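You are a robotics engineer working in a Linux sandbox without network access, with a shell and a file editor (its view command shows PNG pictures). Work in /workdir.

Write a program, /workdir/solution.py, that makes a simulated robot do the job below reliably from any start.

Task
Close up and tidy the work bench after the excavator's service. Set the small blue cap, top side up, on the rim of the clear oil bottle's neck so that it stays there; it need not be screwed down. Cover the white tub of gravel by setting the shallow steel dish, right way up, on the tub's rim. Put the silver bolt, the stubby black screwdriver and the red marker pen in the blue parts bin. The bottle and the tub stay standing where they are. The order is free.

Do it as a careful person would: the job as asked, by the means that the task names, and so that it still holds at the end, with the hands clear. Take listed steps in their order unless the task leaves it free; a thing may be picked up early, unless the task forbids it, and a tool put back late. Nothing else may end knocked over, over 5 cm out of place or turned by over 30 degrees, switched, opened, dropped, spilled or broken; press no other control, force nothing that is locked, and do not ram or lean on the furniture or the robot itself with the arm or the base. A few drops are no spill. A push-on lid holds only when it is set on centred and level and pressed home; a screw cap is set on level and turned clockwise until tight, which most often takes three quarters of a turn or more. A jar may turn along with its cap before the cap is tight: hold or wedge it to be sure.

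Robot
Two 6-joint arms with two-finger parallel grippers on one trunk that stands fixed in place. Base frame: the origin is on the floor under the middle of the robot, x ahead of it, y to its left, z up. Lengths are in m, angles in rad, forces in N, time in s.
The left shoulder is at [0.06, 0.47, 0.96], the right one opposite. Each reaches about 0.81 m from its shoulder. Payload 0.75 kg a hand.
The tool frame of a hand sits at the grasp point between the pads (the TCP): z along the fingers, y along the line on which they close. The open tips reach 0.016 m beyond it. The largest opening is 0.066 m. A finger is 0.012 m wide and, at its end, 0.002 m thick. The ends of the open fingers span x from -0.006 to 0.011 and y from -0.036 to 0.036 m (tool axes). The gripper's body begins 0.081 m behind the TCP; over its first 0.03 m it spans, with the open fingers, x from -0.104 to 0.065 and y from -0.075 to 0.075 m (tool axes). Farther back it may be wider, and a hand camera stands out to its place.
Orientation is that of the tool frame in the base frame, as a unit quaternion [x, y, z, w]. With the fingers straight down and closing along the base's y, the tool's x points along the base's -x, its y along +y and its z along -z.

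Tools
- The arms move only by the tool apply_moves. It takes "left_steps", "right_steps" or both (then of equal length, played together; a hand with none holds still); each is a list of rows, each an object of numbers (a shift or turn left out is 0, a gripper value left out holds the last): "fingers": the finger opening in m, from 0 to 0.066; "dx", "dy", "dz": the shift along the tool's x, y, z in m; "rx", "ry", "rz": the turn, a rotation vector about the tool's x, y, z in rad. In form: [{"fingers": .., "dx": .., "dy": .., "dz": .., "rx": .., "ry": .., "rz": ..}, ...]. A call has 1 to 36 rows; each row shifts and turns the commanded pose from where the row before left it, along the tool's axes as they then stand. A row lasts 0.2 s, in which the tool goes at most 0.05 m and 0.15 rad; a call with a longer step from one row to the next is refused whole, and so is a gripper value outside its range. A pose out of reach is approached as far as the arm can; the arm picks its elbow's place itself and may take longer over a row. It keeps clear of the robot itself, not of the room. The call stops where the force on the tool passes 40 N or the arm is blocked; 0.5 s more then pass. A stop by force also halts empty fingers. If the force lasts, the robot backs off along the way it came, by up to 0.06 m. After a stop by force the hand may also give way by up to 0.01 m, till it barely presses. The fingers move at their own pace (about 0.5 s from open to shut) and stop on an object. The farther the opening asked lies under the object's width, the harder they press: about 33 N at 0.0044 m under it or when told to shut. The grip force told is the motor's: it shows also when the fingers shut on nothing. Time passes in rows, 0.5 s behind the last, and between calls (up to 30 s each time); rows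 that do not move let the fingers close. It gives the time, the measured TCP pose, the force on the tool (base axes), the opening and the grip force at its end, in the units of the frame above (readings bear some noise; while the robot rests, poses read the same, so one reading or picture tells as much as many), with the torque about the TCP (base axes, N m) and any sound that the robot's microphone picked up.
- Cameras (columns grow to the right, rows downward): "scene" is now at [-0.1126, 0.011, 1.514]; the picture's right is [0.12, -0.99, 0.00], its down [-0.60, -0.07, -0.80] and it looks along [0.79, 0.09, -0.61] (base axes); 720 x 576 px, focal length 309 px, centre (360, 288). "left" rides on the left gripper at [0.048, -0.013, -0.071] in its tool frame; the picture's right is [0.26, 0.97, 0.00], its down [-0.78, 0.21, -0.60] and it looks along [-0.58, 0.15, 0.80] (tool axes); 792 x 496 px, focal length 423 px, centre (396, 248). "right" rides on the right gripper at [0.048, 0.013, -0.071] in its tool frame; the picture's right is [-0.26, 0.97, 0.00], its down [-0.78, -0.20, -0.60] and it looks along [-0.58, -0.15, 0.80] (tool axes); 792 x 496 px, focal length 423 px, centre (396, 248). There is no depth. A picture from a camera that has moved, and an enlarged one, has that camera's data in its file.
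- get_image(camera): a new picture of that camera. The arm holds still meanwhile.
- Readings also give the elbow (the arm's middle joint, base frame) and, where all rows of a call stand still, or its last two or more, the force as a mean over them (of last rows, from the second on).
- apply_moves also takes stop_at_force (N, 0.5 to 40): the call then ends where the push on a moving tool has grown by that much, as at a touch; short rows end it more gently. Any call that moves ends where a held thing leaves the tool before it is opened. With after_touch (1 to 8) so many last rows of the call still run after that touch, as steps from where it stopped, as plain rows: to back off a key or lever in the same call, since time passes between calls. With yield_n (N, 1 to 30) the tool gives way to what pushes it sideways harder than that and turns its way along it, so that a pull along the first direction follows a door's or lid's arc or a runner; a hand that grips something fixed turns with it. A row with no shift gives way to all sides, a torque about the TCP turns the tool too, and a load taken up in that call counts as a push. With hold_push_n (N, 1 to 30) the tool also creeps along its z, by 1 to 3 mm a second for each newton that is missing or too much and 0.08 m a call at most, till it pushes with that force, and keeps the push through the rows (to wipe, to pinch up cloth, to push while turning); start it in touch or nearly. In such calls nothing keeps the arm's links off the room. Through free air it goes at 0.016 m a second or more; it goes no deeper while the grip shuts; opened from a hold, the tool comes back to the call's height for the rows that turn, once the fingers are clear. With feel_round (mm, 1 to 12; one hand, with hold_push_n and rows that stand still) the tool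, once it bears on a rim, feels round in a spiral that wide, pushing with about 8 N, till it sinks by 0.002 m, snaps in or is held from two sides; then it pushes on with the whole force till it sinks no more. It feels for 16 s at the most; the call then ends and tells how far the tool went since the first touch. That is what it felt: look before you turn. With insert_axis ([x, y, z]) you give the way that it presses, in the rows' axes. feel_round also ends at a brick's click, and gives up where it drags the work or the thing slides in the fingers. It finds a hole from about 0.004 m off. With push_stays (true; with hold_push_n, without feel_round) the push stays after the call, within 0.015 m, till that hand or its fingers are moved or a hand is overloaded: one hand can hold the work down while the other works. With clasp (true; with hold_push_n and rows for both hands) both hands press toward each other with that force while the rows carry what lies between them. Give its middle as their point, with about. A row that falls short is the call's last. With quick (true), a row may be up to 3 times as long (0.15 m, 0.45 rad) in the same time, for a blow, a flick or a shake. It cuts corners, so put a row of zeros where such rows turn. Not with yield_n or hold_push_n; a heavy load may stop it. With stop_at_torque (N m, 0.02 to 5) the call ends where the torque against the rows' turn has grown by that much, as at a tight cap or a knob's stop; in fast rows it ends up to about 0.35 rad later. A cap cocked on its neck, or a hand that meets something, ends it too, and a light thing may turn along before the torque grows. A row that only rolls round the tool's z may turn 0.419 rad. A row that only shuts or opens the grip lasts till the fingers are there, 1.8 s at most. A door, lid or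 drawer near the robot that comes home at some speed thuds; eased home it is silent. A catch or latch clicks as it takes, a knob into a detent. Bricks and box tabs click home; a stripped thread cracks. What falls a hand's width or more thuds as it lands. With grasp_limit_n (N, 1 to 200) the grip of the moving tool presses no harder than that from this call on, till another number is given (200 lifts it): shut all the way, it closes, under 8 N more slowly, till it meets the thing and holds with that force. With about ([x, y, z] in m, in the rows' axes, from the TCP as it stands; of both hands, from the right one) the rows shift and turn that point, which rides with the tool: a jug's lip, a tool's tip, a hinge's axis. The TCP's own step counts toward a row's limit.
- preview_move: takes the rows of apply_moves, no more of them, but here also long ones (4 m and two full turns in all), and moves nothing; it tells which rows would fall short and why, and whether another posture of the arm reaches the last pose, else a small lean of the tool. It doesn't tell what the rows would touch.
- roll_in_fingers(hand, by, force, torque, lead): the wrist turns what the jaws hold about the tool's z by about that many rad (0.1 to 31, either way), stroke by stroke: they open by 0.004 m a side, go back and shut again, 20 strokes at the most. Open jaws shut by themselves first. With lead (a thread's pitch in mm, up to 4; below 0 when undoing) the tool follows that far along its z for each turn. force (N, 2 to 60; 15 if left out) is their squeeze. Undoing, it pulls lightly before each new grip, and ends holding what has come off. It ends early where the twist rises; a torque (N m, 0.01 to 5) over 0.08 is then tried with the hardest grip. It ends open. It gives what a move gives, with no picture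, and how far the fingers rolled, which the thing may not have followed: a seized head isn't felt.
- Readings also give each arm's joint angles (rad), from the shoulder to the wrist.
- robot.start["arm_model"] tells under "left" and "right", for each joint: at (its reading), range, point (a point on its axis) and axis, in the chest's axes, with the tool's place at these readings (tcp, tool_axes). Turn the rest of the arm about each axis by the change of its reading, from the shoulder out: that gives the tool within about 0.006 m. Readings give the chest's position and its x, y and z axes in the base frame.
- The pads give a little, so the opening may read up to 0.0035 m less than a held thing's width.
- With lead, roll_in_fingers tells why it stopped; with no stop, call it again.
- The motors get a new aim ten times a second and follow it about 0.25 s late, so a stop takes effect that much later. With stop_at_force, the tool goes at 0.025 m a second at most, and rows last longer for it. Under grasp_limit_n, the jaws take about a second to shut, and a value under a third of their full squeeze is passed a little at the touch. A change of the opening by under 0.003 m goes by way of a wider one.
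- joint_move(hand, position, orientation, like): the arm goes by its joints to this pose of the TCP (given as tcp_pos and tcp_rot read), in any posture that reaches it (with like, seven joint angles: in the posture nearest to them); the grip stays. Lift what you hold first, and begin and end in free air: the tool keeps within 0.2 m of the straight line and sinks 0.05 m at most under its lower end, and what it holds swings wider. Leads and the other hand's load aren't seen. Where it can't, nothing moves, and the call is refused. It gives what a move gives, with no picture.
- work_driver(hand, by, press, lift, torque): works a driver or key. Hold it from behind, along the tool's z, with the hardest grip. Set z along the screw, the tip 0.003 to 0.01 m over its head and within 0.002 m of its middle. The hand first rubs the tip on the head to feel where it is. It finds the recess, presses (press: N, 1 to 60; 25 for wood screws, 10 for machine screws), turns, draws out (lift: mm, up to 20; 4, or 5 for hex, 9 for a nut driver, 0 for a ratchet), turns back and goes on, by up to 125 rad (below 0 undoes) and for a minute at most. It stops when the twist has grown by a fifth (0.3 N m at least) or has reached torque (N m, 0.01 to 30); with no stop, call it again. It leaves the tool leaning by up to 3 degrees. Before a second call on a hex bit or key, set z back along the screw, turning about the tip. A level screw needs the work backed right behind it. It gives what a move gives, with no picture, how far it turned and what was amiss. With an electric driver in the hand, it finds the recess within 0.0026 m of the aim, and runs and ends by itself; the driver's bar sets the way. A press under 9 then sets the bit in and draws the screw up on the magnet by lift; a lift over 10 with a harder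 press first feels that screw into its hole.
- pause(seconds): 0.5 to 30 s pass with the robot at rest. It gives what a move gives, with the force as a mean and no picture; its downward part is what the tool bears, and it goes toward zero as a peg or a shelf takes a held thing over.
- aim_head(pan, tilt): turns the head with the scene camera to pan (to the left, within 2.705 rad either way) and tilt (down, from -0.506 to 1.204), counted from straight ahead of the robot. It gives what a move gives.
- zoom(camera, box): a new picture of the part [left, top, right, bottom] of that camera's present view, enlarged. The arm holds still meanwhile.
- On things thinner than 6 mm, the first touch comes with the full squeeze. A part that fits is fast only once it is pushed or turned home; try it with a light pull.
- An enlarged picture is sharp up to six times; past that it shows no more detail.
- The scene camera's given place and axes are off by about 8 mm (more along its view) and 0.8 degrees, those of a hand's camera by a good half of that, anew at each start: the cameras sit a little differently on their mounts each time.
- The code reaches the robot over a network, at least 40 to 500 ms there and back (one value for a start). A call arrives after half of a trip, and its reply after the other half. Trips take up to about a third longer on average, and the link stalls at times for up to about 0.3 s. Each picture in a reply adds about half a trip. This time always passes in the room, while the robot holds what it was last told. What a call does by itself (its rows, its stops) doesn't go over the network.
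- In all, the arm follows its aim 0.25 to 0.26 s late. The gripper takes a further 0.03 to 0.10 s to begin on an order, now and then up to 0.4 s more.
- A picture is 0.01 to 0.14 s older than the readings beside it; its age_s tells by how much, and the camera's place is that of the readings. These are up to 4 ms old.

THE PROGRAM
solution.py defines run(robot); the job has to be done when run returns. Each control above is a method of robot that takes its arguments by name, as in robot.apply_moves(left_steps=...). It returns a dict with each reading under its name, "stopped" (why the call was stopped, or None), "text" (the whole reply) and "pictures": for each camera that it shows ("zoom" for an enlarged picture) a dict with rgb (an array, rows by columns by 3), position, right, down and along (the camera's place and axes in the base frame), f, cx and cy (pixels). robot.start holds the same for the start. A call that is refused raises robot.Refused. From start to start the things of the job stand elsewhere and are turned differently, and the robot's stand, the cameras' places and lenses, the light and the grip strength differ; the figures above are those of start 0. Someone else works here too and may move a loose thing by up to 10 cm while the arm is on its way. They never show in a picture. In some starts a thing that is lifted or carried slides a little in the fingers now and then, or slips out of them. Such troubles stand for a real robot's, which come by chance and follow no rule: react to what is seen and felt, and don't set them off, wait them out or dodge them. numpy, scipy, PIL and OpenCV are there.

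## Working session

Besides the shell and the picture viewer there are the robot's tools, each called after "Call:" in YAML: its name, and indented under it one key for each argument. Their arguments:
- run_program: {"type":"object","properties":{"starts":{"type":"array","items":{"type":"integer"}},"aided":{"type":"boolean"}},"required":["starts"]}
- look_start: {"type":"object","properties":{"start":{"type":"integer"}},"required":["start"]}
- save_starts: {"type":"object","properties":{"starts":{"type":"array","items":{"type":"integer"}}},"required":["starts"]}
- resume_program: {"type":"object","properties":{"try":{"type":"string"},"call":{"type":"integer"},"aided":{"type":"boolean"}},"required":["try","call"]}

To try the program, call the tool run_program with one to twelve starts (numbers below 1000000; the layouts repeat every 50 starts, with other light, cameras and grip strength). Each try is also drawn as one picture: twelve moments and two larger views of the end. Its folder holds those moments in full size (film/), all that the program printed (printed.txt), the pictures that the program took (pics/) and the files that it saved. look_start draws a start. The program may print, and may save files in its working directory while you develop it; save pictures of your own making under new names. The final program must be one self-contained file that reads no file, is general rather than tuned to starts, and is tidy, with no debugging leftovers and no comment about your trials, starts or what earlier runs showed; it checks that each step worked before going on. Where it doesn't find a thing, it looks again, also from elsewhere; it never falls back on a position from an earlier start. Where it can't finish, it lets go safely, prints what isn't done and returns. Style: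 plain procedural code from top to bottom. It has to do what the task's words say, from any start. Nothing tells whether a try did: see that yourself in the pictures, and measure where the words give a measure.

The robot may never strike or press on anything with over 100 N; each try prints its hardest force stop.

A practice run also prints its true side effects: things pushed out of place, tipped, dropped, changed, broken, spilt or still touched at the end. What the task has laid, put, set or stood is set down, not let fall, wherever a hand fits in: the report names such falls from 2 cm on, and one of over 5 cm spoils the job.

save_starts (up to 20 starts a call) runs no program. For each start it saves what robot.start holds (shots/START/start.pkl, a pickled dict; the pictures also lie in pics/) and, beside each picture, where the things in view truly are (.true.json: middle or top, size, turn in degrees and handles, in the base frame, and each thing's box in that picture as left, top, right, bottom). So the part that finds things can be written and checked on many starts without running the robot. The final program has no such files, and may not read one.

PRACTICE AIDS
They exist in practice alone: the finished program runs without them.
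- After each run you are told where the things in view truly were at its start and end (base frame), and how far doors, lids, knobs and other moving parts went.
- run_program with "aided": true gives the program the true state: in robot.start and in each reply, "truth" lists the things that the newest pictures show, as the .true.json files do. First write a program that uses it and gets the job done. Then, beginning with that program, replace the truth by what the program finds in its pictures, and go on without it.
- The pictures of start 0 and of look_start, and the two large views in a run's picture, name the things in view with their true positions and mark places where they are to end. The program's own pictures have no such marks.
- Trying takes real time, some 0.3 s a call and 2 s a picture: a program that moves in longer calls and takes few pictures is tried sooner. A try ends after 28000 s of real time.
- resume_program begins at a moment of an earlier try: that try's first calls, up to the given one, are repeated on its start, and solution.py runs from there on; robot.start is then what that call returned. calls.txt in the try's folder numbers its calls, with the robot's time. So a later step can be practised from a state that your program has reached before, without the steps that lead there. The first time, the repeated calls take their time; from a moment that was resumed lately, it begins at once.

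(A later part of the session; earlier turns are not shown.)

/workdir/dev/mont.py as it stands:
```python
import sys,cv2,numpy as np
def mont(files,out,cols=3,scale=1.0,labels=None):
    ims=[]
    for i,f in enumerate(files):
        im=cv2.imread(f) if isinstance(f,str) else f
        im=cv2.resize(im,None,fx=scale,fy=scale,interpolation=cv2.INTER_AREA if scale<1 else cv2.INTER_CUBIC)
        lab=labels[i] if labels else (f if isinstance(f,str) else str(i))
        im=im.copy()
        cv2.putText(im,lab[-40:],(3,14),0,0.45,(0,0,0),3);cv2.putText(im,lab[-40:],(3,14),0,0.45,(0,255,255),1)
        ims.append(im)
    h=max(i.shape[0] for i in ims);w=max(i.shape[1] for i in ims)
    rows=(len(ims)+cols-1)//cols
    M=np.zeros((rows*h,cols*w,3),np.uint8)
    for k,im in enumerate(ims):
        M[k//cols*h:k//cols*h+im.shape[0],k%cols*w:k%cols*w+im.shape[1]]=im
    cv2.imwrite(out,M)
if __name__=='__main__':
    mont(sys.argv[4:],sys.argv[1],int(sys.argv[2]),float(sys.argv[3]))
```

View /workdir/view/m.png

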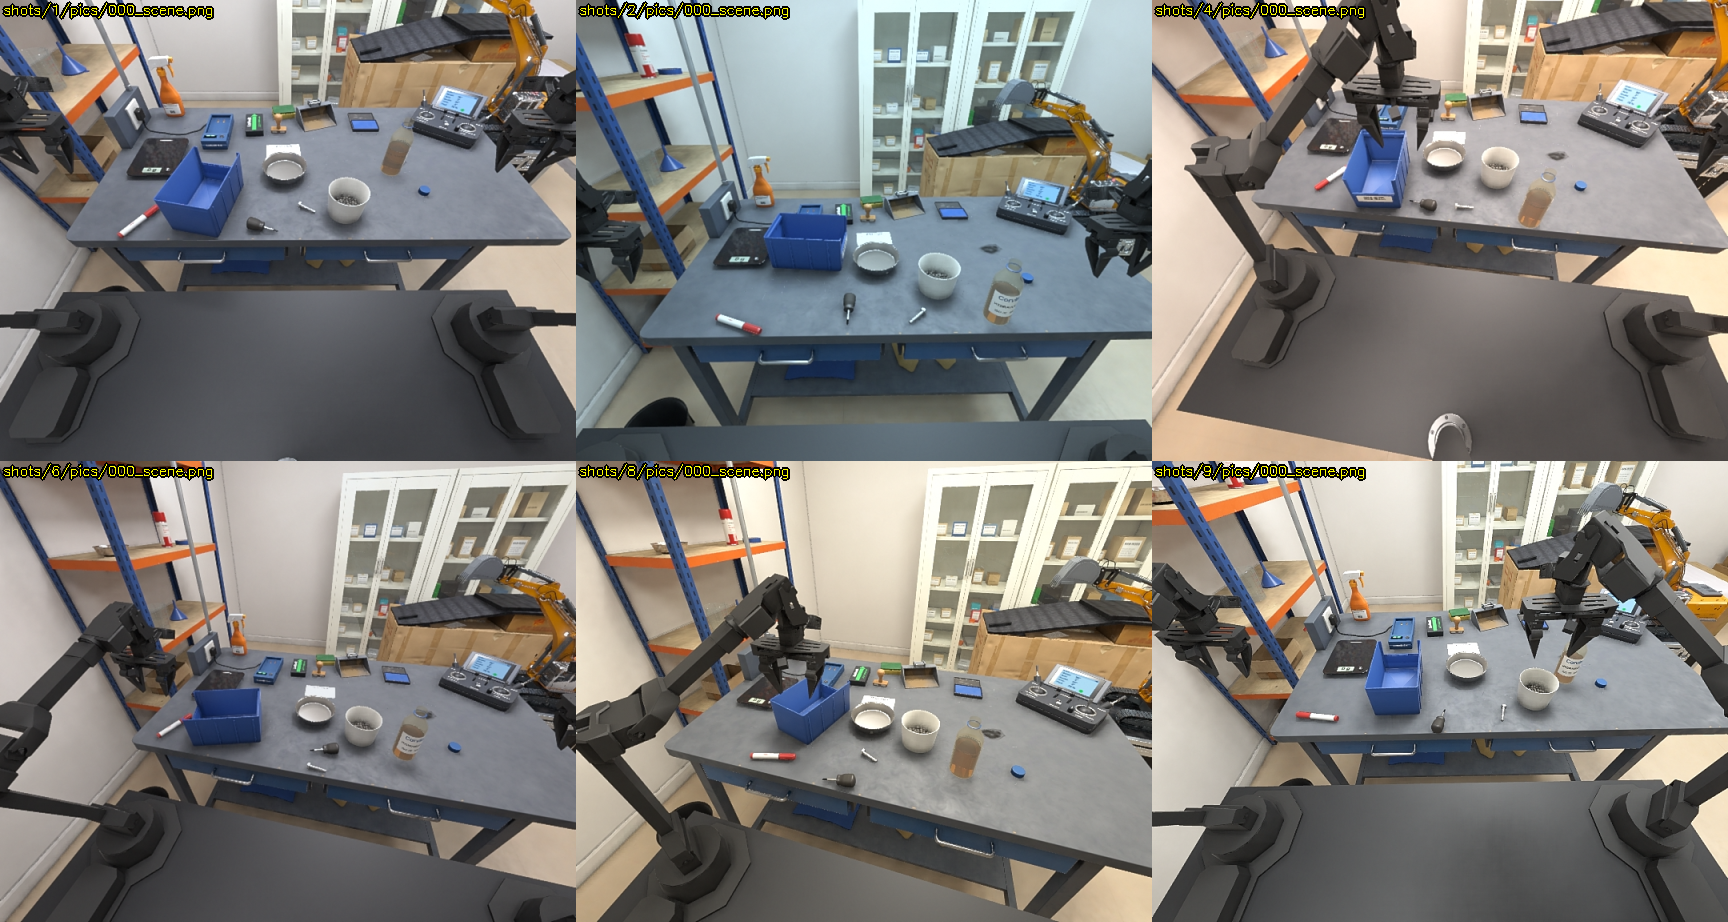

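```bash
cd /workdir; cat > solution.py <<'E'
import numpy as np, time, pickle, os
from scipy.spatial.transform import Rotation as Rot
def proj(p,X):
    d=np.array(X)-np.array(p['position']); z=d@np.array(p['along'])
    return p['cx']+p['f']*(d@np.array(p['right']))/z, p['cy']+p['f']*(d@np.array(p['down']))/z
def run(robot):
    print(os.getcwd(), [a for a in dir(robot) if not a.startswith('_')])
    s=robot.start
    print(s.keys())
    p=s['pictures']['scene']
    T={t['name']:t for t in s['truth']} if isinstance(s['truth'],list) else s['truth']
    print(s['truth'])
    for n in ['lid','bottle of hydraulic oil','steel parts dish','tub of model gravel','parts bin','stubby screwdriver']:
        u,v=proj(p,T[n]['centre'])
        t0=time.time()
        r=robot.zoom(camera='scene',box=[int(u-60),int(v-48),int(u+60),int(v+48)])
        z=r['pictures']['zoom']
        print(n,time.time()-t0,r.get('time'),z['rgb'].shape,{k:v for k,v in z.items() if k!='rgb'})
    print(r['text'])
    t0=time.time()
    r=robot.apply_moves(left_steps=[{'dy':-0.04}]*5)
    print(time.time()-t0,r['text'],r['pictures'].keys())
    t0=time.time()
    r=robot.apply_moves(left_steps=[{'dy':0.0}]*1)
    print(time.time()-t0,r['text'],r['pictures'].keys())
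    t0=time.time()
    r=robot.get_image(camera='left')
    print(time.time()-t0,r['text'],r['pictures'].keys())
    r=robot.apply_moves(left_steps=[{'dy':-0.04,'dx':-0.02}]*5)
    print(r['text'])
    r=robot.get_image(camera='left')
    r=robot.get_image(camera='scene')
    u,v=proj(p,np.array(r['left_tcp_pos'])+[0,0,0.07])
    r=robot.zoom(camera='scene',box=[int(u-90),int(v-72),int(u+90),int(v+72)])
    r=robot.apply_moves(left_steps=[{'rz':0.3927,'fingers':0.0}]*4)
    print(r['text'])
    r=robot.zoom(camera='scene',box=[int(u-90),int(v-72),int(u+90),int(v+72)])
    r=robot.get_image(camera='left')
    r=robot.preview_move(left_steps=[{'dx':0.9}])
    print(r['text'], r.keys())
    r=robot.aim_head(pan=0.0,tilt=0.8)
    print(r['text'], r['pictures'].keys())
E
```

```text
(no output)
```

Call:
run_program:
  starts: [0]
  aided: true

```text
start 0: the program crashed; ended at 9 s after 12 calls; force stops 0; side effects: none; picture: runs/003_start0/film.png
truly, at the start (base frame, m): lid middle [0.54, -0.4, 0.908], turned -90.0 degrees; bottle of hydraulic oil middle [0.448, -0.296, 0.994], turned 173.0 degrees; steel parts dish middle [0.652, 0.054, 0.921], turned -89.0 degrees; tub of model gravel middle [0.409, -0.094, 0.943], turned -33.0 degrees; marker pen middle [0.444, 0.399, 0.909], turned 176.0 degrees; parts bin middle [0.457, 0.252, 0.962], turned 91.0 degrees; stubby screwdriver middle [0.472, 0.115, 0.916], turned -47.0 degrees; bolt middle [0.413, 0.034, 0.909], turned 6.0 degrees; kitchen scale tare button middle [0.634, 0.455, 0.919], slid to -0.0 (shut 0.0, open 0.002)
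truly, at the end (base frame, m): lid middle [0.54, -0.4, 0.908], turned -90.0 degrees; bottle of hydraulic oil middle [0.448, -0.296, 0.994], turned 173.0 degrees; steel parts dish middle [0.652, 0.054, 0.921], turned -89.0 degrees; tub of model gravel middle [0.409, -0.094, 0.943], turned -33.0 degrees; marker pen middle [0.444, 0.399, 0.909], turned 176.0 degrees; parts bin middle [0.457, 0.252, 0.962], turned 91.0 degrees; stubby screwdriver middle [0.472, 0.115, 0.916], turned -47.0 degrees; bolt middle [0.413, 0.034, 0.909], turned 6.0 degrees; left bench drawer middle [0.518, 0.315, 0.789], slid to 0.0 (shut 0.0, open 0.34)
truly, parts that move: kitchen scale tare button slides from 0 (shut) to 2 (open) mm: -0 at the start, -0 to -0 on the way, -0 at the end; left bench drawer slides from 0 (shut) to 340 (open) mm: 0 at the start, 0 to 0 on the way, 0 at the end
on: [-0.0001, 0.0001, 0.9601]
chest axes: [[1.0, 0.0, 0.0], [0.0, 1.0, 0.0], [0.0, 0.0, 1.0]]
head pan, tilt: [0.115, 0.651] dict_keys([])
0.664027214050293 time: 5.6
left_tcp_pos: [0.3005, 0.2728, 1.1556]
left_tcp_rot: [0.0, 1.0, 0.007, -0.004]
left_ft_force: [-8.8, 9.0, -10.5]
left_mean force: [-9.46, 9.42, -11.23]
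left_ft_torque: [0.2, 0.12, -0.04]
left_finger_gap: 0.0661
left_gripper_force: 0.0
left_joint angles: [0.691, -0.103, 0.0, 1.368, -0.005, 1.894, 0.688]
left_elbow: [0.083, 0.4537, 1.2662]
right_tcp_pos: [0.3002, -0.4704, 1.1583]
right_tcp_rot: [0.0, 1.0, 0.0, -0.004]
right_ft_force: [-0.6, 0.9, -1.2]
right_mean force: [-0.6, 0.71, -1.05]
right_ft_torque: [-0.05, -0.25, -0.02]
right_finger_gap: 0.0659
right_gripper_force: 0.1
right_joint angles: [-0.002, -0.335, 0.0, 1.585, 0.0, 1.901, -0.003]
right_elbow: [0.0153, -0.4667, 1.2657]
left joints allow a turn about the tool's z of: [3.665, -2.269]
chest position: [-0.0001, 0.0001, 0.9601]
chest axes: [[1.0, 0.0, 0.0], [0.0, 1.0, 0.0], [0.0, 0.0, 1.0]]
head pan, tilt: [0.115, 0.651] dict_keys([])
1.4921622276306152 taken dict_keys(['left'])
time: 7.7
left_tcp_pos: [0.3671, 0.1357, 1.1538]
left_tcp_rot: [0.0, 1.0, 0.008, -0.003]
left_ft_force: [-13.9, 16.1, -15.9]
left_ft_torque: [-0.19, -0.23, -0.01]
left_finger_gap: 0.0661
left_gripper_force: 0.1
left_joint angles: [0.829, 0.569, 0.0, 0.389, -0.007, 2.199, 0.826]
left_elbow: [0.2047, 0.313, 1.1798]
left hand out of reach, approached as far as the arm can: row 4 (row 4: joint 5 at its end (1 is at the shoulder); short by 0.029 m and 0.0 rad)
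right_tcp_pos: [0.3002, -0.4704, 1.1583]
right_tcp_rot: [0.0, 1.0, 0.0, -0.004]
right_ft_force: [-0.1, -0.6, -1.9]
right_ft_torque: [-0.06, -0.23, -0.05]
right_finger_gap: 0.0659
right_gripper_force: 0.0
right_joint angles: [-0.003, -0.335, 0.0, 1.585, 0.0, 1.901, -0.003]
right_elbow: [0.0153, -0.4667, 1.2657]
left joints allow a turn about the tool's z of: [3.84, -2.094]
chest position: [-0.0001, 0.0001, 0.9601]
chest axes: [[1.0, 0.0, 0.0], [0.0, 1.0, 0.0], [0.0, 0.0, 1.0]]
head pan, tilt: [0.115, 0.651]
Traceback (most recent call last):
  File "solution.py", line 33, in run
    u,v=proj(p,np.array(r['left_tcp_pos'])+[0,0,0.07])
                        ~^^^^^^^^^^^^^^^^
KeyError: 'left_tcp_pos'
```

```bash
cd /workdir; ls runs/003_start0 runs/003_start0/*/; cat runs/003_start0/calls.txt; head -c 5000 runs/003_start0/printed.txt | cut -c1-600
```

```text
runs/003_start0:
calls.txt
film
film.png
pics
printed.txt
solution.py

runs/003_start0/film/:
00_0s.png
01_0s.png
02_6s.png
03_6s.png
04_6s.png
05_6s.png
06_8s.png
07_8s.png
08_8s.png
09_8s.png
10_9s.png
11_9s.png

runs/003_start0/pics/:
000_left.json
000_left.png
000_right.json
000_right.png
000_scene.json
000_scene.png
001_zoom.json
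001_zoom.png
002_zoom.json
002_zoom.png
003_zoom.json
003_zoom.png
004_zoom.json
004_zoom.png
005_zoom.json
005_zoom.png
006_zoom.json
006_zoom.png
010_left.json
010_left.png
012_left.json
012_left.png
013_scene.json
013_scene.png
1 0.2 s zoom
2 0.7 s zoom
3 1.2 s zoom
4 1.6 s zoom
5 2.1 s zoom
6 2.6 s zoom
7 4.6 s apply_moves
8 5.6 s apply_moves
9 5.9 s get_image
10 7.7 s apply_moves
11 8.0 s get_image
12 8.5 s get_image
/workdir/runs/003_start0 ['Refused', 'start']
dict_keys(['stopped', 'text', 'time', 'left_tcp_pos', 'left_tcp_rot', 'left_ft_force', 'left_ft_torque', 'left_finger_gap', 'left_gripper_force', 'left_joint angles', 'left_elbow', 'right_tcp_pos', 'right_tcp_rot', 'right_ft_force', 'right_ft_torque', 'right_finger_gap', 'right_gripper_force', 'right_joint angles', 'right_elbow', 'chest position', 'chest axes', 'head pan, tilt', 'truth', 'pictures', 'arm_model'])
[{'name': 'lid', 'centre': [0.54, -0.4, 0.908], 'size': [0.034, 0.034, 0.016], 'yaw': -90.0, 'tilt': 0, 'foot_top_z': [0.9, 0.916]}, {'name': 'bottle of hydraulic oil', 'centre': [0.448, -0.296, 0.994], 'size': [0.068, 0.068, 0.188], 'yaw': 173.0, 'tilt': 0, 'foot_top_z': [0.9, 1.088]}, {'name': 'steel parts dish', 'centre': [0.652, 0.054, 0.921], 'size': [0.15, 0.146, 0.042], 'yaw': -89.0, 'tilt': 0, 'foot_top_z': [0.9, 0.942]}, {'name': 'tub of model gravel', 'centre': [0.409, -0.094, 0.943], 'size': [0.116, 0.113, 0.085], 'yaw': -33.0, 'tilt': 0, 'foot_top_z': [0.9, 0.985]}, {'name': 'marke
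lid 1.2200117111206055 None (576, 720, 3) {'position': array([-0.1126,  0.011 ,  1.514 ]), 'right': array([ 0.1152, -0.9933,  0.    ]), 'down': array([-0.6017, -0.0698, -0.7957]), 'along': array([ 0.7904,  0.0916, -0.6057]), 'f': 1851.9, 'cx': -696.0, 'cy': 30.0, 'age_s': 0.035}
bottle of hydraulic oil 0.9950218200683594 None (576, 720, 3) {'position': array([-0.1126,  0.011 ,  1.514 ]), 'right': array([ 0.1152, -0.9933,  0.    ]), 'down': array([-0.6017, -0.0698, -0.7957]), 'along': array([ 0.7904,  0.0916, -0.6057]), 'f': 1851.9, 'cx': -576.0, 'cy': 42.0, 'age_s': 0.041}
steel parts dish 1.0892281532287598 None (576, 720, 3) {'position': array([-0.1126,  0.011 ,  1.514 ]), 'right': array([ 0.1152, -0.9933,  0.    ]), 'down': array([-0.6017, -0.0698, -0.7957]), 'along': array([ 0.7904,  0.0916, -0.6057]), 'f': 1851.9, 'cx': 276.0, 'cy': 276.0, 'age_s': 0.043}
tub of model gravel 1.007451057434082 None (576, 720, 3) {'position': array([-0.1126,  0.011 ,  1.514 ]), 'right': array([ 0.1152, -0.9933,  0.    ]), 'down': array([-0.6017, -0.0698, -0.7957]), 'along': array([ 0.7904,  0.0916, -0.6057]), 'f': 1851.9, 'cx': -42.0, 'cy': -72.0, 'age_s': 0.045}
parts bin 0.9679172039031982 None (576, 720, 3) {'position': array([-0.1126,  0.011 ,  1.514 ]), 'right': array([ 0.1152, -0.9933,  0.    ]), 'down': array([-0.6017, -0.0698, -0.7957]), 'along': array([ 0.7904,  0.0916, -0.6057]), 'f': 1851.9, 'cx': 762.0, 'cy': 108.0, 'age_s': 0.044}
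stubby screwdriver 0.8560876846313477 None (576, 720, 3) {'position': array([-0.1126,  0.011 ,  1.514 ]), 'right': array([ 0.1152, -0.9933,  0.    ]), 'down': array([-0.6017, -0.0698, -0.7957]), 'along': array([ 0.7904,  0.0916, -0.6057]), 'f': 1851.9, 'cx': 444.0, 'cy': 30.0, 'age_s': 0.036}
6.00 times; it has an f, cx and cy of its own
1.2980778217315674 time: 4.6
left_tcp_pos: [0.3003, 0.2744, 1.1551]
left_tcp_rot: [-0.001, 1.0, 0.008, -0.004]
left_ft_force: [-10.2, 8.1, -11.0]
left_ft_torque: [0.22, 0.14, 0.0]
left_finger_gap: 0.0661
left_gripper_force: 0.0
left_joint angles: [0.686, -0.106, 0.0, 1.374, -0.005, 1.894, 0.686]
left_elbow: [0.0809, 0.4508, 1.2685]
right_tcp_pos: [0.3002, -0.4703, 1.1583]
right_tcp_rot: [0.0, 1.0, 0.0, -0.004]
right_ft_force: [-0.6, 0.9, -0.9]
right_ft_torque: [-0.04, -0.25, -0.03]
right_finger_gap: 0.0659
right_gripper_force: 0.1
right_joint angles: [-0.002, -0.335, 0.0, 1.585, 0.0, 1.901, -0.003]
right_elbow: [0.0153, -0.4667, 1.2657]
left joints allow a turn about the tool's z of: [3.665, -2.269]
chest position: [-0.0001, 0.0001, 0.9601]
chest axes: [[1.0, 0.0, 0.0], [0.0, 1.0, 0.0], [0.0, 0.0, 1.0]]
head pan, tilt: [0.115, 0.651] dict_keys([])
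0.664027214050293 time: 5.6
left_tcp_pos: [0.3005, 0.2728, 1.1556]
left_tcp_rot: [0.0, 1.0, 0.007, -0.004]
left_ft_force: [-8.8, 9.0, -10.5]
left_mean force: [-9.46, 9.42, -11.23]
left_ft_torque: [0.2, 0.12, -0.04]
left_finger_gap: 0.0661
left_gripper_force: 0.0
left_joint angles: [0.691, -0.103, 0.0, 1.368, -0.005, 1.894, 0.688]
left_elbow: [0.083, 0.4537, 1.2662]
right_tcp_pos: [0.3002, -0.4704, 1.1583]
right_tcp_rot: [0.0, 1.0, 0.0, -0.004]
right_ft_force: [-0.6, 0.9
```

```bash
cd /workdir; python3 dev/mont.py view/m.png 3 0.85 runs/003_start0/pics/00[1-6]_zoom.png;  python3 dev/mont.py view/m2.png 2 1 runs/003_start0/pics/01[02]_left.png runs/003_start0/pics/013_scene.png runs/003_start0/film/11_9s.png
```

```text
(no output)
```

View /workdir/view/m.png

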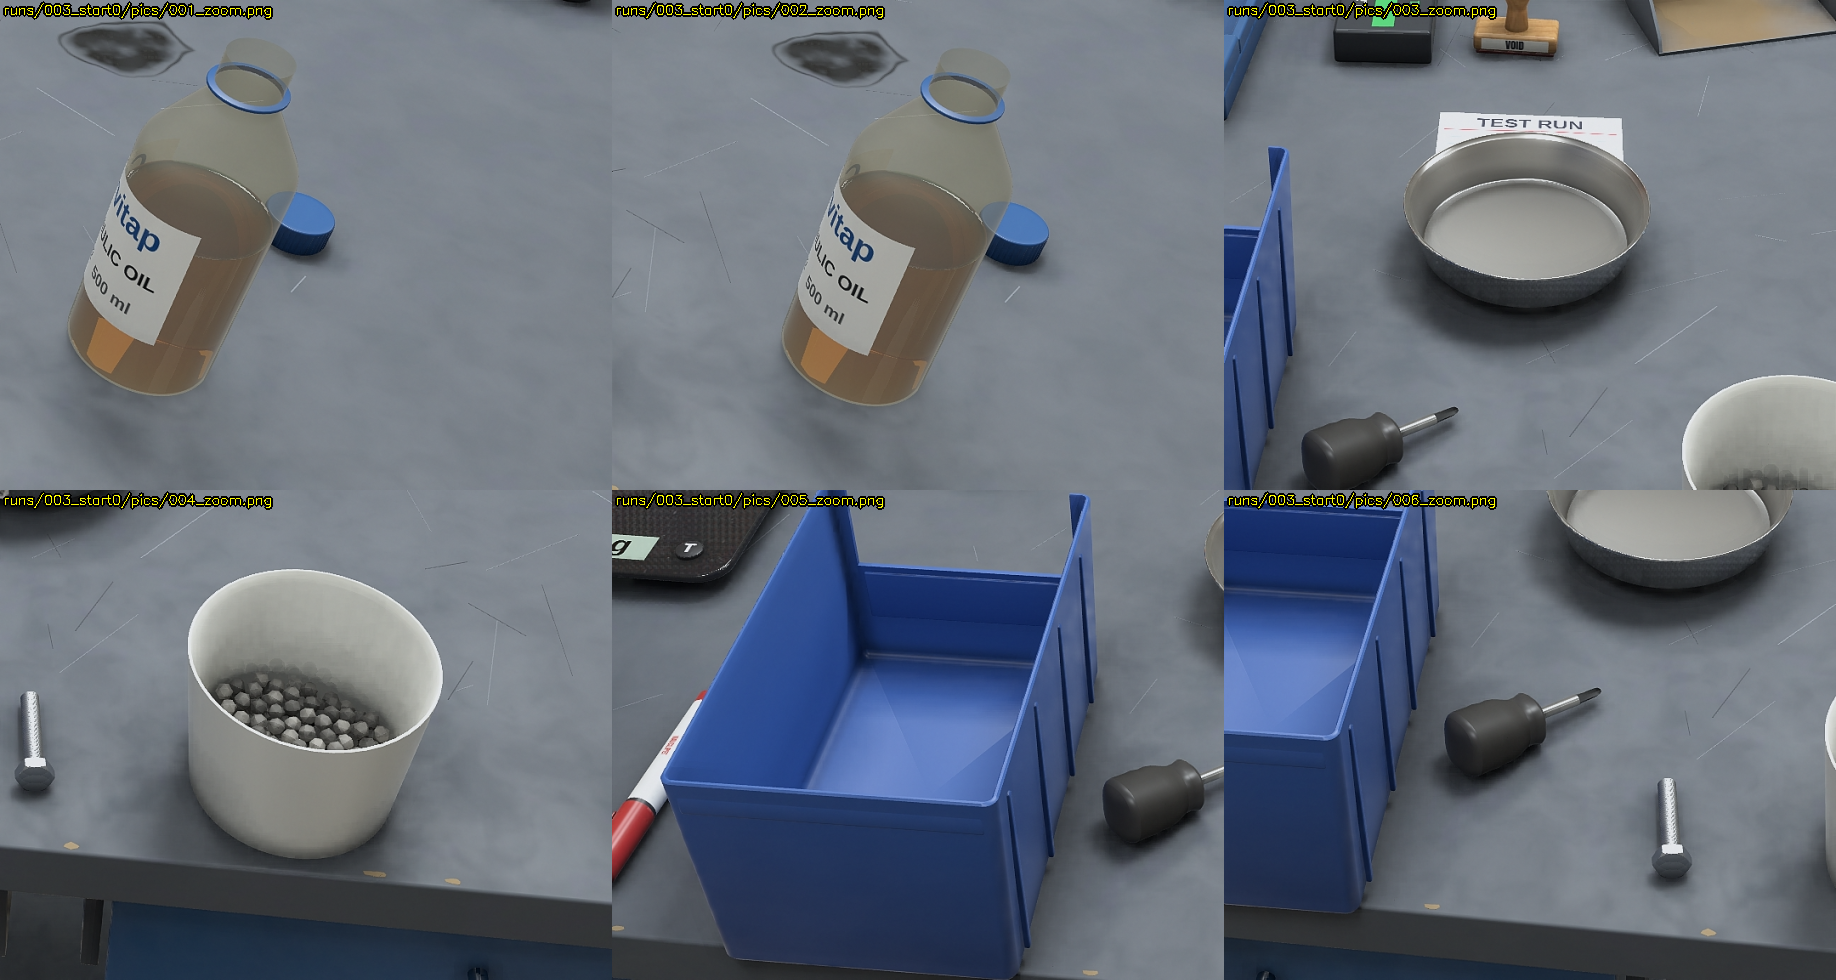

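View /workdir/view/m2.png

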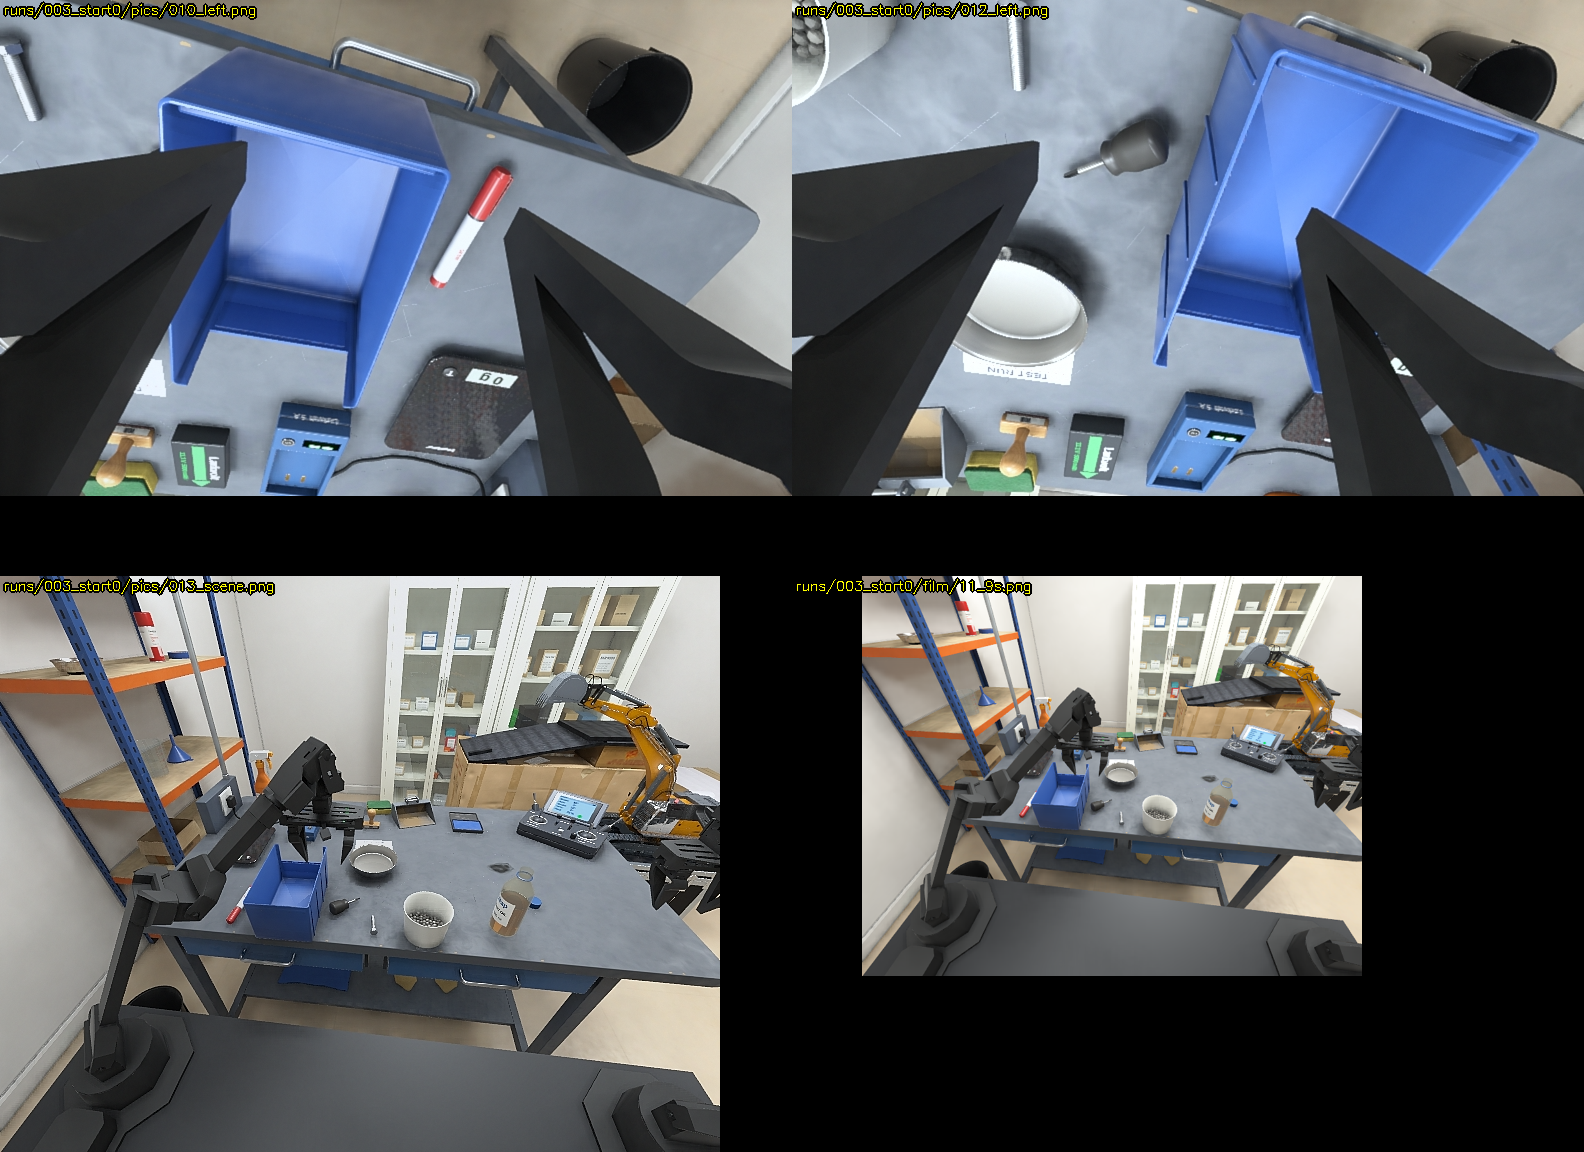

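```bash
cd /workdir; cat > dev/base.py <<'E'
import numpy as np, time, pickle, os
from scipy.spatial.transform import Rotation as Rot
SH={'left':np.array([0.06,0.47,0.96]),'right':np.array([0.06,-0.47,0.96])}
def proj(p,X):
    d=np.array(X)-np.array(p['position']); z=d@np.array(p['along'])
    return p['cx']+p['f']*(d@np.array(p['right']))/z, p['cy']+p['f']*(d@np.array(p['down']))/z
def orient(az,tilt,roll):
    # fingers down, leaning outward along azimuth az by tilt, then rolled about the fingers
    return (Rot.from_euler('z',az)*Rot.from_euler('y',np.pi-tilt)*Rot.from_euler('z',roll)).as_matrix()
def azim(h,p): return np.arctan2(p[1]-SH[h][1],p[0]-SH[h][0])
class Bot:
    def __init__(s,robot):
        s.r=robot; s.last=robot.start; s.log=[]; s.truth={}; s.n=0
        s.note('start',{},robot.start)
    def note(s,name,kw,r):
        if 'left_tcp_pos' in r: s.last=r
        for t in r.get('truth',[]) or []: s.truth[t['name']]=t
        e={k:v for k,v in r.items() if k!='pictures'}
        e['pictures']={c:dict(p) for c,p in r.get('pictures',{}).items()}
        s.log.append((name,kw,e,{k:v for k,v in s.last.items() if k not in('pictures','text')}))
    def call(s,name,**kw):
        r=getattr(s.r,name)(**kw); s.note(name,kw,r); return r
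    def save(s,f='log.pkl'):
        pickle.dump(s.log,open(f,'wb'))
    def pose(s,h):
        return np.array(s.last[h+'_tcp_pos']),Rot.from_quat(s.last[h+'_tcp_rot']).as_matrix()
    def move(s,h,p=None,R=None,fingers=None,step=0.04,still=1,**kw):
        p0,R0=s.pose(h)
        p=p0 if p is None else np.array(p,float); R=R0 if R is None else R
        rv=Rot.from_matrix(R0.T@R).as_rotvec()
        n=max(1,int(np.ceil(max(np.linalg.norm(p-p0)/step,np.linalg.norm(rv)/0.14))))
        rows=[];Rk=R0
        for k in range(n):
            d=Rk.T@(p-p0)/n
            row=dict(dx=d[0],dy=d[1],dz=d[2],rx=rv[0]/n,ry=rv[1]/n,rz=rv[2]/n)
            if fingers is not None: row['fingers']=fingers
            rows.append({k:float(v) for k,v in row.items()}); Rk=Rk@Rot.from_rotvec(rv/n).as_matrix()
        rows+=[{'dx':0.0}]*still
        for i in range(0,len(rows),36):
            r=s.call('apply_moves',**{h+'_steps':rows[i:i+36]},**kw)
        p1,R1=s.pose(h)
        print(h,'to',np.round(p,4),'err mm',np.round((p1-p)*1000,1),'deg',np.round(np.degrees(Rot.from_matrix(R1@R.T).as_rotvec()),1),'F',r[h+'_ft_force'],'gap',r[h+'_finger_gap'],r['stopped'],[l for l in r['text'].split('\n') if 'reach' in l])
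        return r
    def zoom_at(s,X,k=6):
        p=s.scene; u,v=proj(p,X); w,h=360/k,288/k
        u=np.clip(u,w,720-w); v=np.clip(v,h,576-h)
        return s.call('zoom',camera='scene',box=[int(u-w),int(v-h),int(u-w)+int(2*w),int(v-h)+int(2*h)])['pictures']['zoom']
E
cat > dev/e2.py <<'E'
def run(robot):
    b=Bot(robot)
    b.scene=robot.start['pictures']['scene']
    for x in (0.42,0.62):
        for y in (-0.42,-0.21,0,0.21,0.42):
            b.zoom_at([x,y,0.9],5)
    h='left'
    p=np.array([0.30,0.2,1.15])
    b.move(h,p,orient(0,0,0))
    for az,tilt,roll in ((0,0,0),(0,0,1.57),(0,0,-1.57)):
        b.move(h,p,orient(az,tilt,roll))
        b.zoom_at(p+[0,0,0.09],2.5)
        b.call('get_image',camera=h)
    b.move(h,p,orient(0,0,0))
    for g in (0.05,0.034,0.015,0.0,0.066):
        b.move(h,fingers=g,still=3)
        b.call('get_image',camera=h)
    for h,pts in (('left',[(0.36,0.42,1.1,0,0),(0.36,0.42,1.0,0,0),(0.48,0.45,1.0,0,0),(0.48,0.45,1.1,0.3,0),(0.48,0.45,1.1,0.3,1.2),(0.48,0.45,1.1,0.3,-1.2),(0.45,0.2,1.15,0.3,0),(0.42,0.06,1.12,0.3,0),(0.42,0.06,1.12,0.3,1.2),(0.42,0.06,1.12,0.3,-1.2),(0.55,0.08,1.08,0.5,0),(0.55,0.08,1.03,0.5,0),(0.45,-0.05,1.1,0.5,0),(0.35,0.1,1.15,0.2,0),(0.3,0.47,1.16,0,0)]),
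                  ('right',[(0.36,-0.48,1.1,0,0),(0.36,-0.48,1.0,0,0),(0.5,-0.48,1.0,0,0),(0.5,-0.48,1.1,0.3,0),(0.5,-0.48,1.1,0.3,1.2),(0.5,-0.48,1.1,0.3,-1.2),(0.45,-0.45,1.2,0.3,0),(0.42,-0.25,1.2,0.4,0),(0.42,-0.06,1.2,0.6,0),(0.5,-0.06,1.12,0.6,0),(0.42,-0.06,1.2,0.6,0),(0.3,-0.4,1.2,0.2,0)])):
        for x,y,z,t,ro in pts:
            b.move(h,[x,y,z],orient(azim(h,[x,y]),t,ro))
            b.call('get_image',camera=h)
    b.save('log_e2.pkl')
E
cat dev/base.py dev/e2.py > solution.py
```

```text
(no output)
```

Call:
run_program:
  starts: [0]
  aided: true

```text
start 0: the program ran to its end; ended at 114 s after 85 calls; force stops 0; side effects: none; picture: runs/004_start0/film.png
truly, at the start (base frame, m): lid middle [0.54, -0.4, 0.908], turned -90.0 degrees; bottle of hydraulic oil middle [0.448, -0.296, 0.994], turned 173.0 degrees; steel parts dish middle [0.652, 0.054, 0.921], turned -89.0 degrees; tub of model gravel middle [0.409, -0.094, 0.943], turned -33.0 degrees; marker pen middle [0.444, 0.399, 0.909], turned 176.0 degrees; parts bin middle [0.457, 0.252, 0.962], turned 91.0 degrees; stubby screwdriver middle [0.472, 0.115, 0.916], turned -47.0 degrees; bolt middle [0.413, 0.034, 0.909], turned 6.0 degrees; kitchen scale tare button middle [0.634, 0.455, 0.919], slid to -0.0 (shut 0.0, open 0.002)
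truly, at the end (base frame, m): lid middle [0.54, -0.4, 0.908], turned -90.0 degrees; bottle of hydraulic oil middle [0.448, -0.296, 0.994], turned 173.0 degrees; steel parts dish middle [0.652, 0.054, 0.921], turned -89.0 degrees; tub of model gravel middle [0.409, -0.094, 0.943], turned -33.0 degrees; marker pen middle [0.444, 0.399, 0.909], turned 176.0 degrees; parts bin middle [0.457, 0.252, 0.962], turned 91.0 degrees; stubby screwdriver middle [0.472, 0.115, 0.916], turned -47.0 degrees; bolt middle [0.413, 0.034, 0.909], turned 6.0 degrees; kitchen scale tare button middle [0.634, 0.455, 0.919], slid to -0.0 (shut 0.0, open 0.002)
truly, parts that move: kitchen scale tare button slides from 0 (shut) to 2 (open) mm: -0 at the start, -0 to -0 on the way, -0 at the end; left bench drawer slides from 0 (shut) to 340 (open) mm: 0 at the start, 0 to 0 on the way, 0 at the end; charger start key slides from 0 (shut) to 2 (open) mm: -0 at the start, -0 to -0 on the way, -0 at the end; right bench drawer slides from 0 (shut) to 340 (open) mm: 0 at the start, 0 to 0 on the way, 0 at the end; oil flow dial turns from -120 (shut) to 120 (open) degrees: 0 at the start, 0 to 0 on the way, 0 at the end; right stick turns from 0 (shut) to 25 (open) degrees: 0 at the start, 0 to 0 on the way, 0 at the end; right stick sideways turns from 0 (shut) to 25 (open) degrees: -0 at the start, -0 to -0 on the way, -0 at the end; right track lever turns from 0 (shut) to 25 (open) degrees: 0 at the start, 0 to 0 on the way, 0 at the end
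 -1.0] gap 0.066 None []
left to [0.45 0.2  1.15] err mm [-3.3  3.2  7.7] deg [ 0.2 -1.2  0.8] F [-16.6, 12.0, -15.9] gap 0.066 None []
left to [0.42 0.06 1.12] err mm [ 2.9 -2.2  0. ] deg [ 0.4 -0.1  0. ] F [5.6, -6.4, 8.2] gap 0.066 None []
left to [0.42 0.06 1.12] err mm [  1.5  -4.2 -17.6] deg [ 1.1  1.1 -0. ] F [23.5, -26.0, 16.0] gap 0.066 None []
left to [0.42 0.06 1.12] err mm [-1.   0.9  4.5] deg [-0.1 -0.5 -0.4] F [17.9, -18.3, 14.2] gap 0.066 None []
left to [0.55 0.08 1.08] err mm [-3.3  2.  10.3] deg [-1.  -0.2  0.1] F [-6.4, 4.2, -0.9] gap 0.066 None []
left to [0.55 0.08 1.03] err mm [  4.6  -1.8 -20.5] deg [0.9 1.4 0.2] F [28.6, -22.5, 7.8] gap 0.066 None []
left to [ 0.45 -0.05  1.1 ] err mm [ 46.4  65.7 -23. ] deg [-0.5 -1.   7.2] F [-7.6, 8.5, -3.0] gap 0.066 None ['left hand out of reach, approached as far as the arm can: row 3 (row 3: the arm is stretched; short by 0.015 m and 0.017 rad)']
left to [0.35 0.1  1.15] err mm [  1.9  -5.2 -10.7] deg [0.8 0.1 0.1] F [16.8, -19.8, 12.5] gap 0.066 None []
left to [0.3  0.47 1.16] err mm [0.5 7.9 3.4] deg [-1.5 -0.3 -0.3] F [11.7, -0.7, 9.8] gap 0.066 None []
right to [ 0.36 -0.48  1.1 ] err mm [-1.   0.5  4.6] deg [-0.  -0.9  0.3] F [1.7, 1.0, 8.0] gap 0.0659 None []
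right to [ 0.36 -0.48  1.  ] err mm [0.2 0.2 2.3] deg [ 0.1 -0.2 -0. ] F [1.9, -0.3, 7.2] gap 0.0659 None []
right to [ 0.5  -0.48  1.  ] err mm [-2.4 -3.  -7.4] deg [ 0.   1.3 -0.5] F [-18.2, 1.2, -6.0] gap 0.0659 None []
right to [ 0.5  -0.48  1.1 ] err mm [  3.3   1.1 -17.8] deg [-0.   2.4  0.2] F [1.5, -1.7, -6.7] gap 0.0659 None []
right to [ 0.5  -0.48  1.1 ] err mm [0.8 0.8 0.4] deg [-0.1 -0.5  0.3] F [4.6, -0.5, -4.2] gap 0.0659 None []
right to [ 0.5  -0.48  1.1 ] err mm [-0.1  0.1  4.2] deg [ 0.2 -0.6 -0. ] F [-4.7, 0.8, -10.4] gap 0.0659 None []
right to [ 0.45 -0.45  1.2 ] err mm [-0.8 -0.2 -0.9] deg [-0.5  0.2 -0.3] F [-2.5, -1.6, -11.0] gap 0.0659 None []
right to [ 0.42 -0.25  1.2 ] err mm [-6.6 -2.3  8.7] deg [-0.3 -1.4 -0.2] F [-10.1, -7.6, -11.0] gap 0.0659 None []
right to [ 0.42 -0.06  1.2 ] err mm [ 0.1  2.6 -0.7] deg [-0.3 -0.2 -0.1] F [-17.0, -20.4, -20.0] gap 0.0659 None []
right to [ 0.5  -0.06  1.12] err mm [-1.3  3.1  7.2] deg [ 0.3 -0.3  0.6] F [2.2, 1.9, 7.9] gap 0.0659 None []
right to [ 0.42 -0.06  1.2 ] err mm [  6.3   6.4 -24.9] deg [-1.9  1.5 -0.1] F [-0.6, -1.9, -10.2] gap 0.0659 None []
right to [ 0.3 -0.4  1.2] err mm [ 0.1 -8.1  5.1] deg [ 2.3 -1.4 -0.2] F [10.4, 3.7, 11.3] gap 0.0659 None []
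```

```bash
cd /workdir; ls . runs/004_start0; ls runs/004_start0/pics/*.png | xargs -n1 basename | tr '\n' ' '; head -22 runs/004_start0/printed.txt | cut -c1-200
```

```text
.:
dev
pics
runs
shots
solution.py
start0
view

runs/004_start0:
calls.txt
film
film.png
log_e2.pkl
pics
printed.txt
solution.py
000_left.png 000_right.png 000_scene.png 001_zoom.png 002_zoom.png 003_zoom.png 004_zoom.png 005_zoom.png 006_zoom.png 007_zoom.png 008_zoom.png 009_zoom.png 010_zoom.png 014_zoom.png 015_left.png 018_zoom.png 019_left.png 022_zoom.png 023_left.png 027_left.png 029_left.png 031_left.png 034_left.png 036_left.png 039_left.png 041_left.png 043_left.png 046_left.png 048_left.png 051_left.png 053_left.png 056_left.png 058_left.png 061_left.png 063_left.png 065_left.png 068_left.png 070_left.png 073_left.png 075_right.png 077_right.png 080_right.png 082_right.png 085_right.png 087_right.png 090_right.png 093_right.png 095_right.png 097_right.png 100_right.png 102_right.png left to [0.3  0.2  1.15] err mm [ 0.5  1.5 -1.8] deg [0.5 0.  0. ] F [-10.9, 12.7, -14.0] gap 0.0661 None []
left to [0.3  0.2  1.15] err mm [ 0.1  0.6 -0.7] deg [ 0.3 -0.1  0. ] F [-9.4, 12.4, -13.2] gap 0.0661 None []
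left to [0.3  0.2  1.15] err mm [-1.2 -2.   0.9] deg [-0.2  0.2  0.3] F [-5.4, 6.5, -5.6] gap 0.0661 None []
left to [0.3  0.2  1.15] err mm [ 1.2 -1.5  1. ] deg [-0.1 -0.4 -0.3] F [1.4, -0.1, 1.3] gap 0.0661 None []
left to [0.3  0.2  1.15] err mm [ 0.7 -0.8  0.5] deg [0.1 0.  0.3] F [4.7, -6.2, 8.9] gap 0.0661 None []
left to [0.3007 0.1992 1.1505] err mm [-0.1  0.  -0.2] deg [ 0.1  0.1 -0.3] F [1.9, -1.1, 1.3] gap 0.0501 None []
left to [0.3006 0.1992 1.1503] err mm [-0.1  0.1 -0.2] deg [0. 0. 0.] F [1.3, -1.4, 0.9] gap 0.0342 None []
left to [0.3005 0.1993 1.1501] err mm [ 0.  -0.3 -0.8] deg [0. 0. 0.] F [5.8, -7.6, 10.3] gap 0.015 None []
left to [0.3005 0.199  1.1493] err mm [-0.1  0.1 -0.3] deg [0.  0.1 0. ] F [4.0, -5.0, 6.8] gap 0.0 None []
left to [0.3004 0.1991 1.149 ] err mm [-0.6  0.6 -0.1] deg [0.1 0.1 0. ] F [-2.6, 3.8, -4.2] gap 0.066 None []
left to [0.36 0.42 1.1 ] err mm [ 2.8  0.  -4.4] deg [-0.5  0.7  0.1] F [14.1, -3.3, 9.6] gap 0.066 None []
left to [0.36 0.42 1.  ] err mm [0.8 1.7 6.3] deg [-0.2 -0.7  0.1] F [6.2, 0.5, 6.8] gap 0.066 None []
left to [0.48 0.45 1.  ] err mm [-3.2 -1.3 -2.2] deg [-0.1  0.1 -0.5] F [-17.9, 0.0, -6.4] gap 0.066 None []
left to [0.48 0.45 1.1 ] err mm [  1.6   0.5 -13.3] deg [-0.   2.1  0.1] F [-1.6, -0.5, -7.0] gap 0.066 None []
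left to [0.48 0.45 1.1 ] err mm [ 1.7 -0.3  0.5] deg [ 0.1 -0.4  0.6] F [3.2, 0.7, -6.9] gap 0.066 None []
left to [0.48 0.45 1.1 ] err mm [ 0.1 -0.9  4.1] deg [ 0.1 -0.6 -0.7] F [8.4, -1.3, -1.0] gap 0.066 None []
left to [0.45 0.2  1.15] err mm [-3.3  3.2  7.7] deg [ 0.2 -1.2  0.8] F [-16.6, 12.0, -15.9] gap 0.066 None []
left to [0.42 0.06 1.12] err mm [ 2.9 -2.2  0. ] deg [ 0.4 -0.1  0. ] F [5.6, -6.4, 8.2] gap 0.066 None []
left to [0.42 0.06 1.12] err mm [  1.5  -4.2 -17.6] deg [ 1.1  1.1 -0. ] F [23.5, -26.0, 16.0] gap 0.066 None []
left to [0.42 0.06 1.12] err mm [-1.   0.9  4.5] deg [-0.1 -0.5 -0.4] F [17.9, -18.3, 14.2] gap 0.066 None []
left to [0.55 0.08 1.08] err mm [-3.3  2.  10.3] deg [-1.  -0.2  0.1] F [-6.4, 4.2, -0.9] gap 0.066 None []
left to [0.55 0.08 1.03] err mm [  4.6  -1.8 -20.5] deg [0.9 1.4 0.2] F [28.6, -22.5, 7.8] gap 0.066 None []
```

```bash
cd /workdir; P=runs/004_start0/pics; python3 dev/mont.py view/m.png 3 0.85 $P/014_zoom.png $P/018_zoom.png $P/022_zoom.png; python3 dev/mont.py view/m2.png 4 0.55 $P/0{27,29,31,34,41,43,48,56,58,61,63,65}_left.png $P/0{77,80,82,93}_right.png
```

```text
(no output)
```

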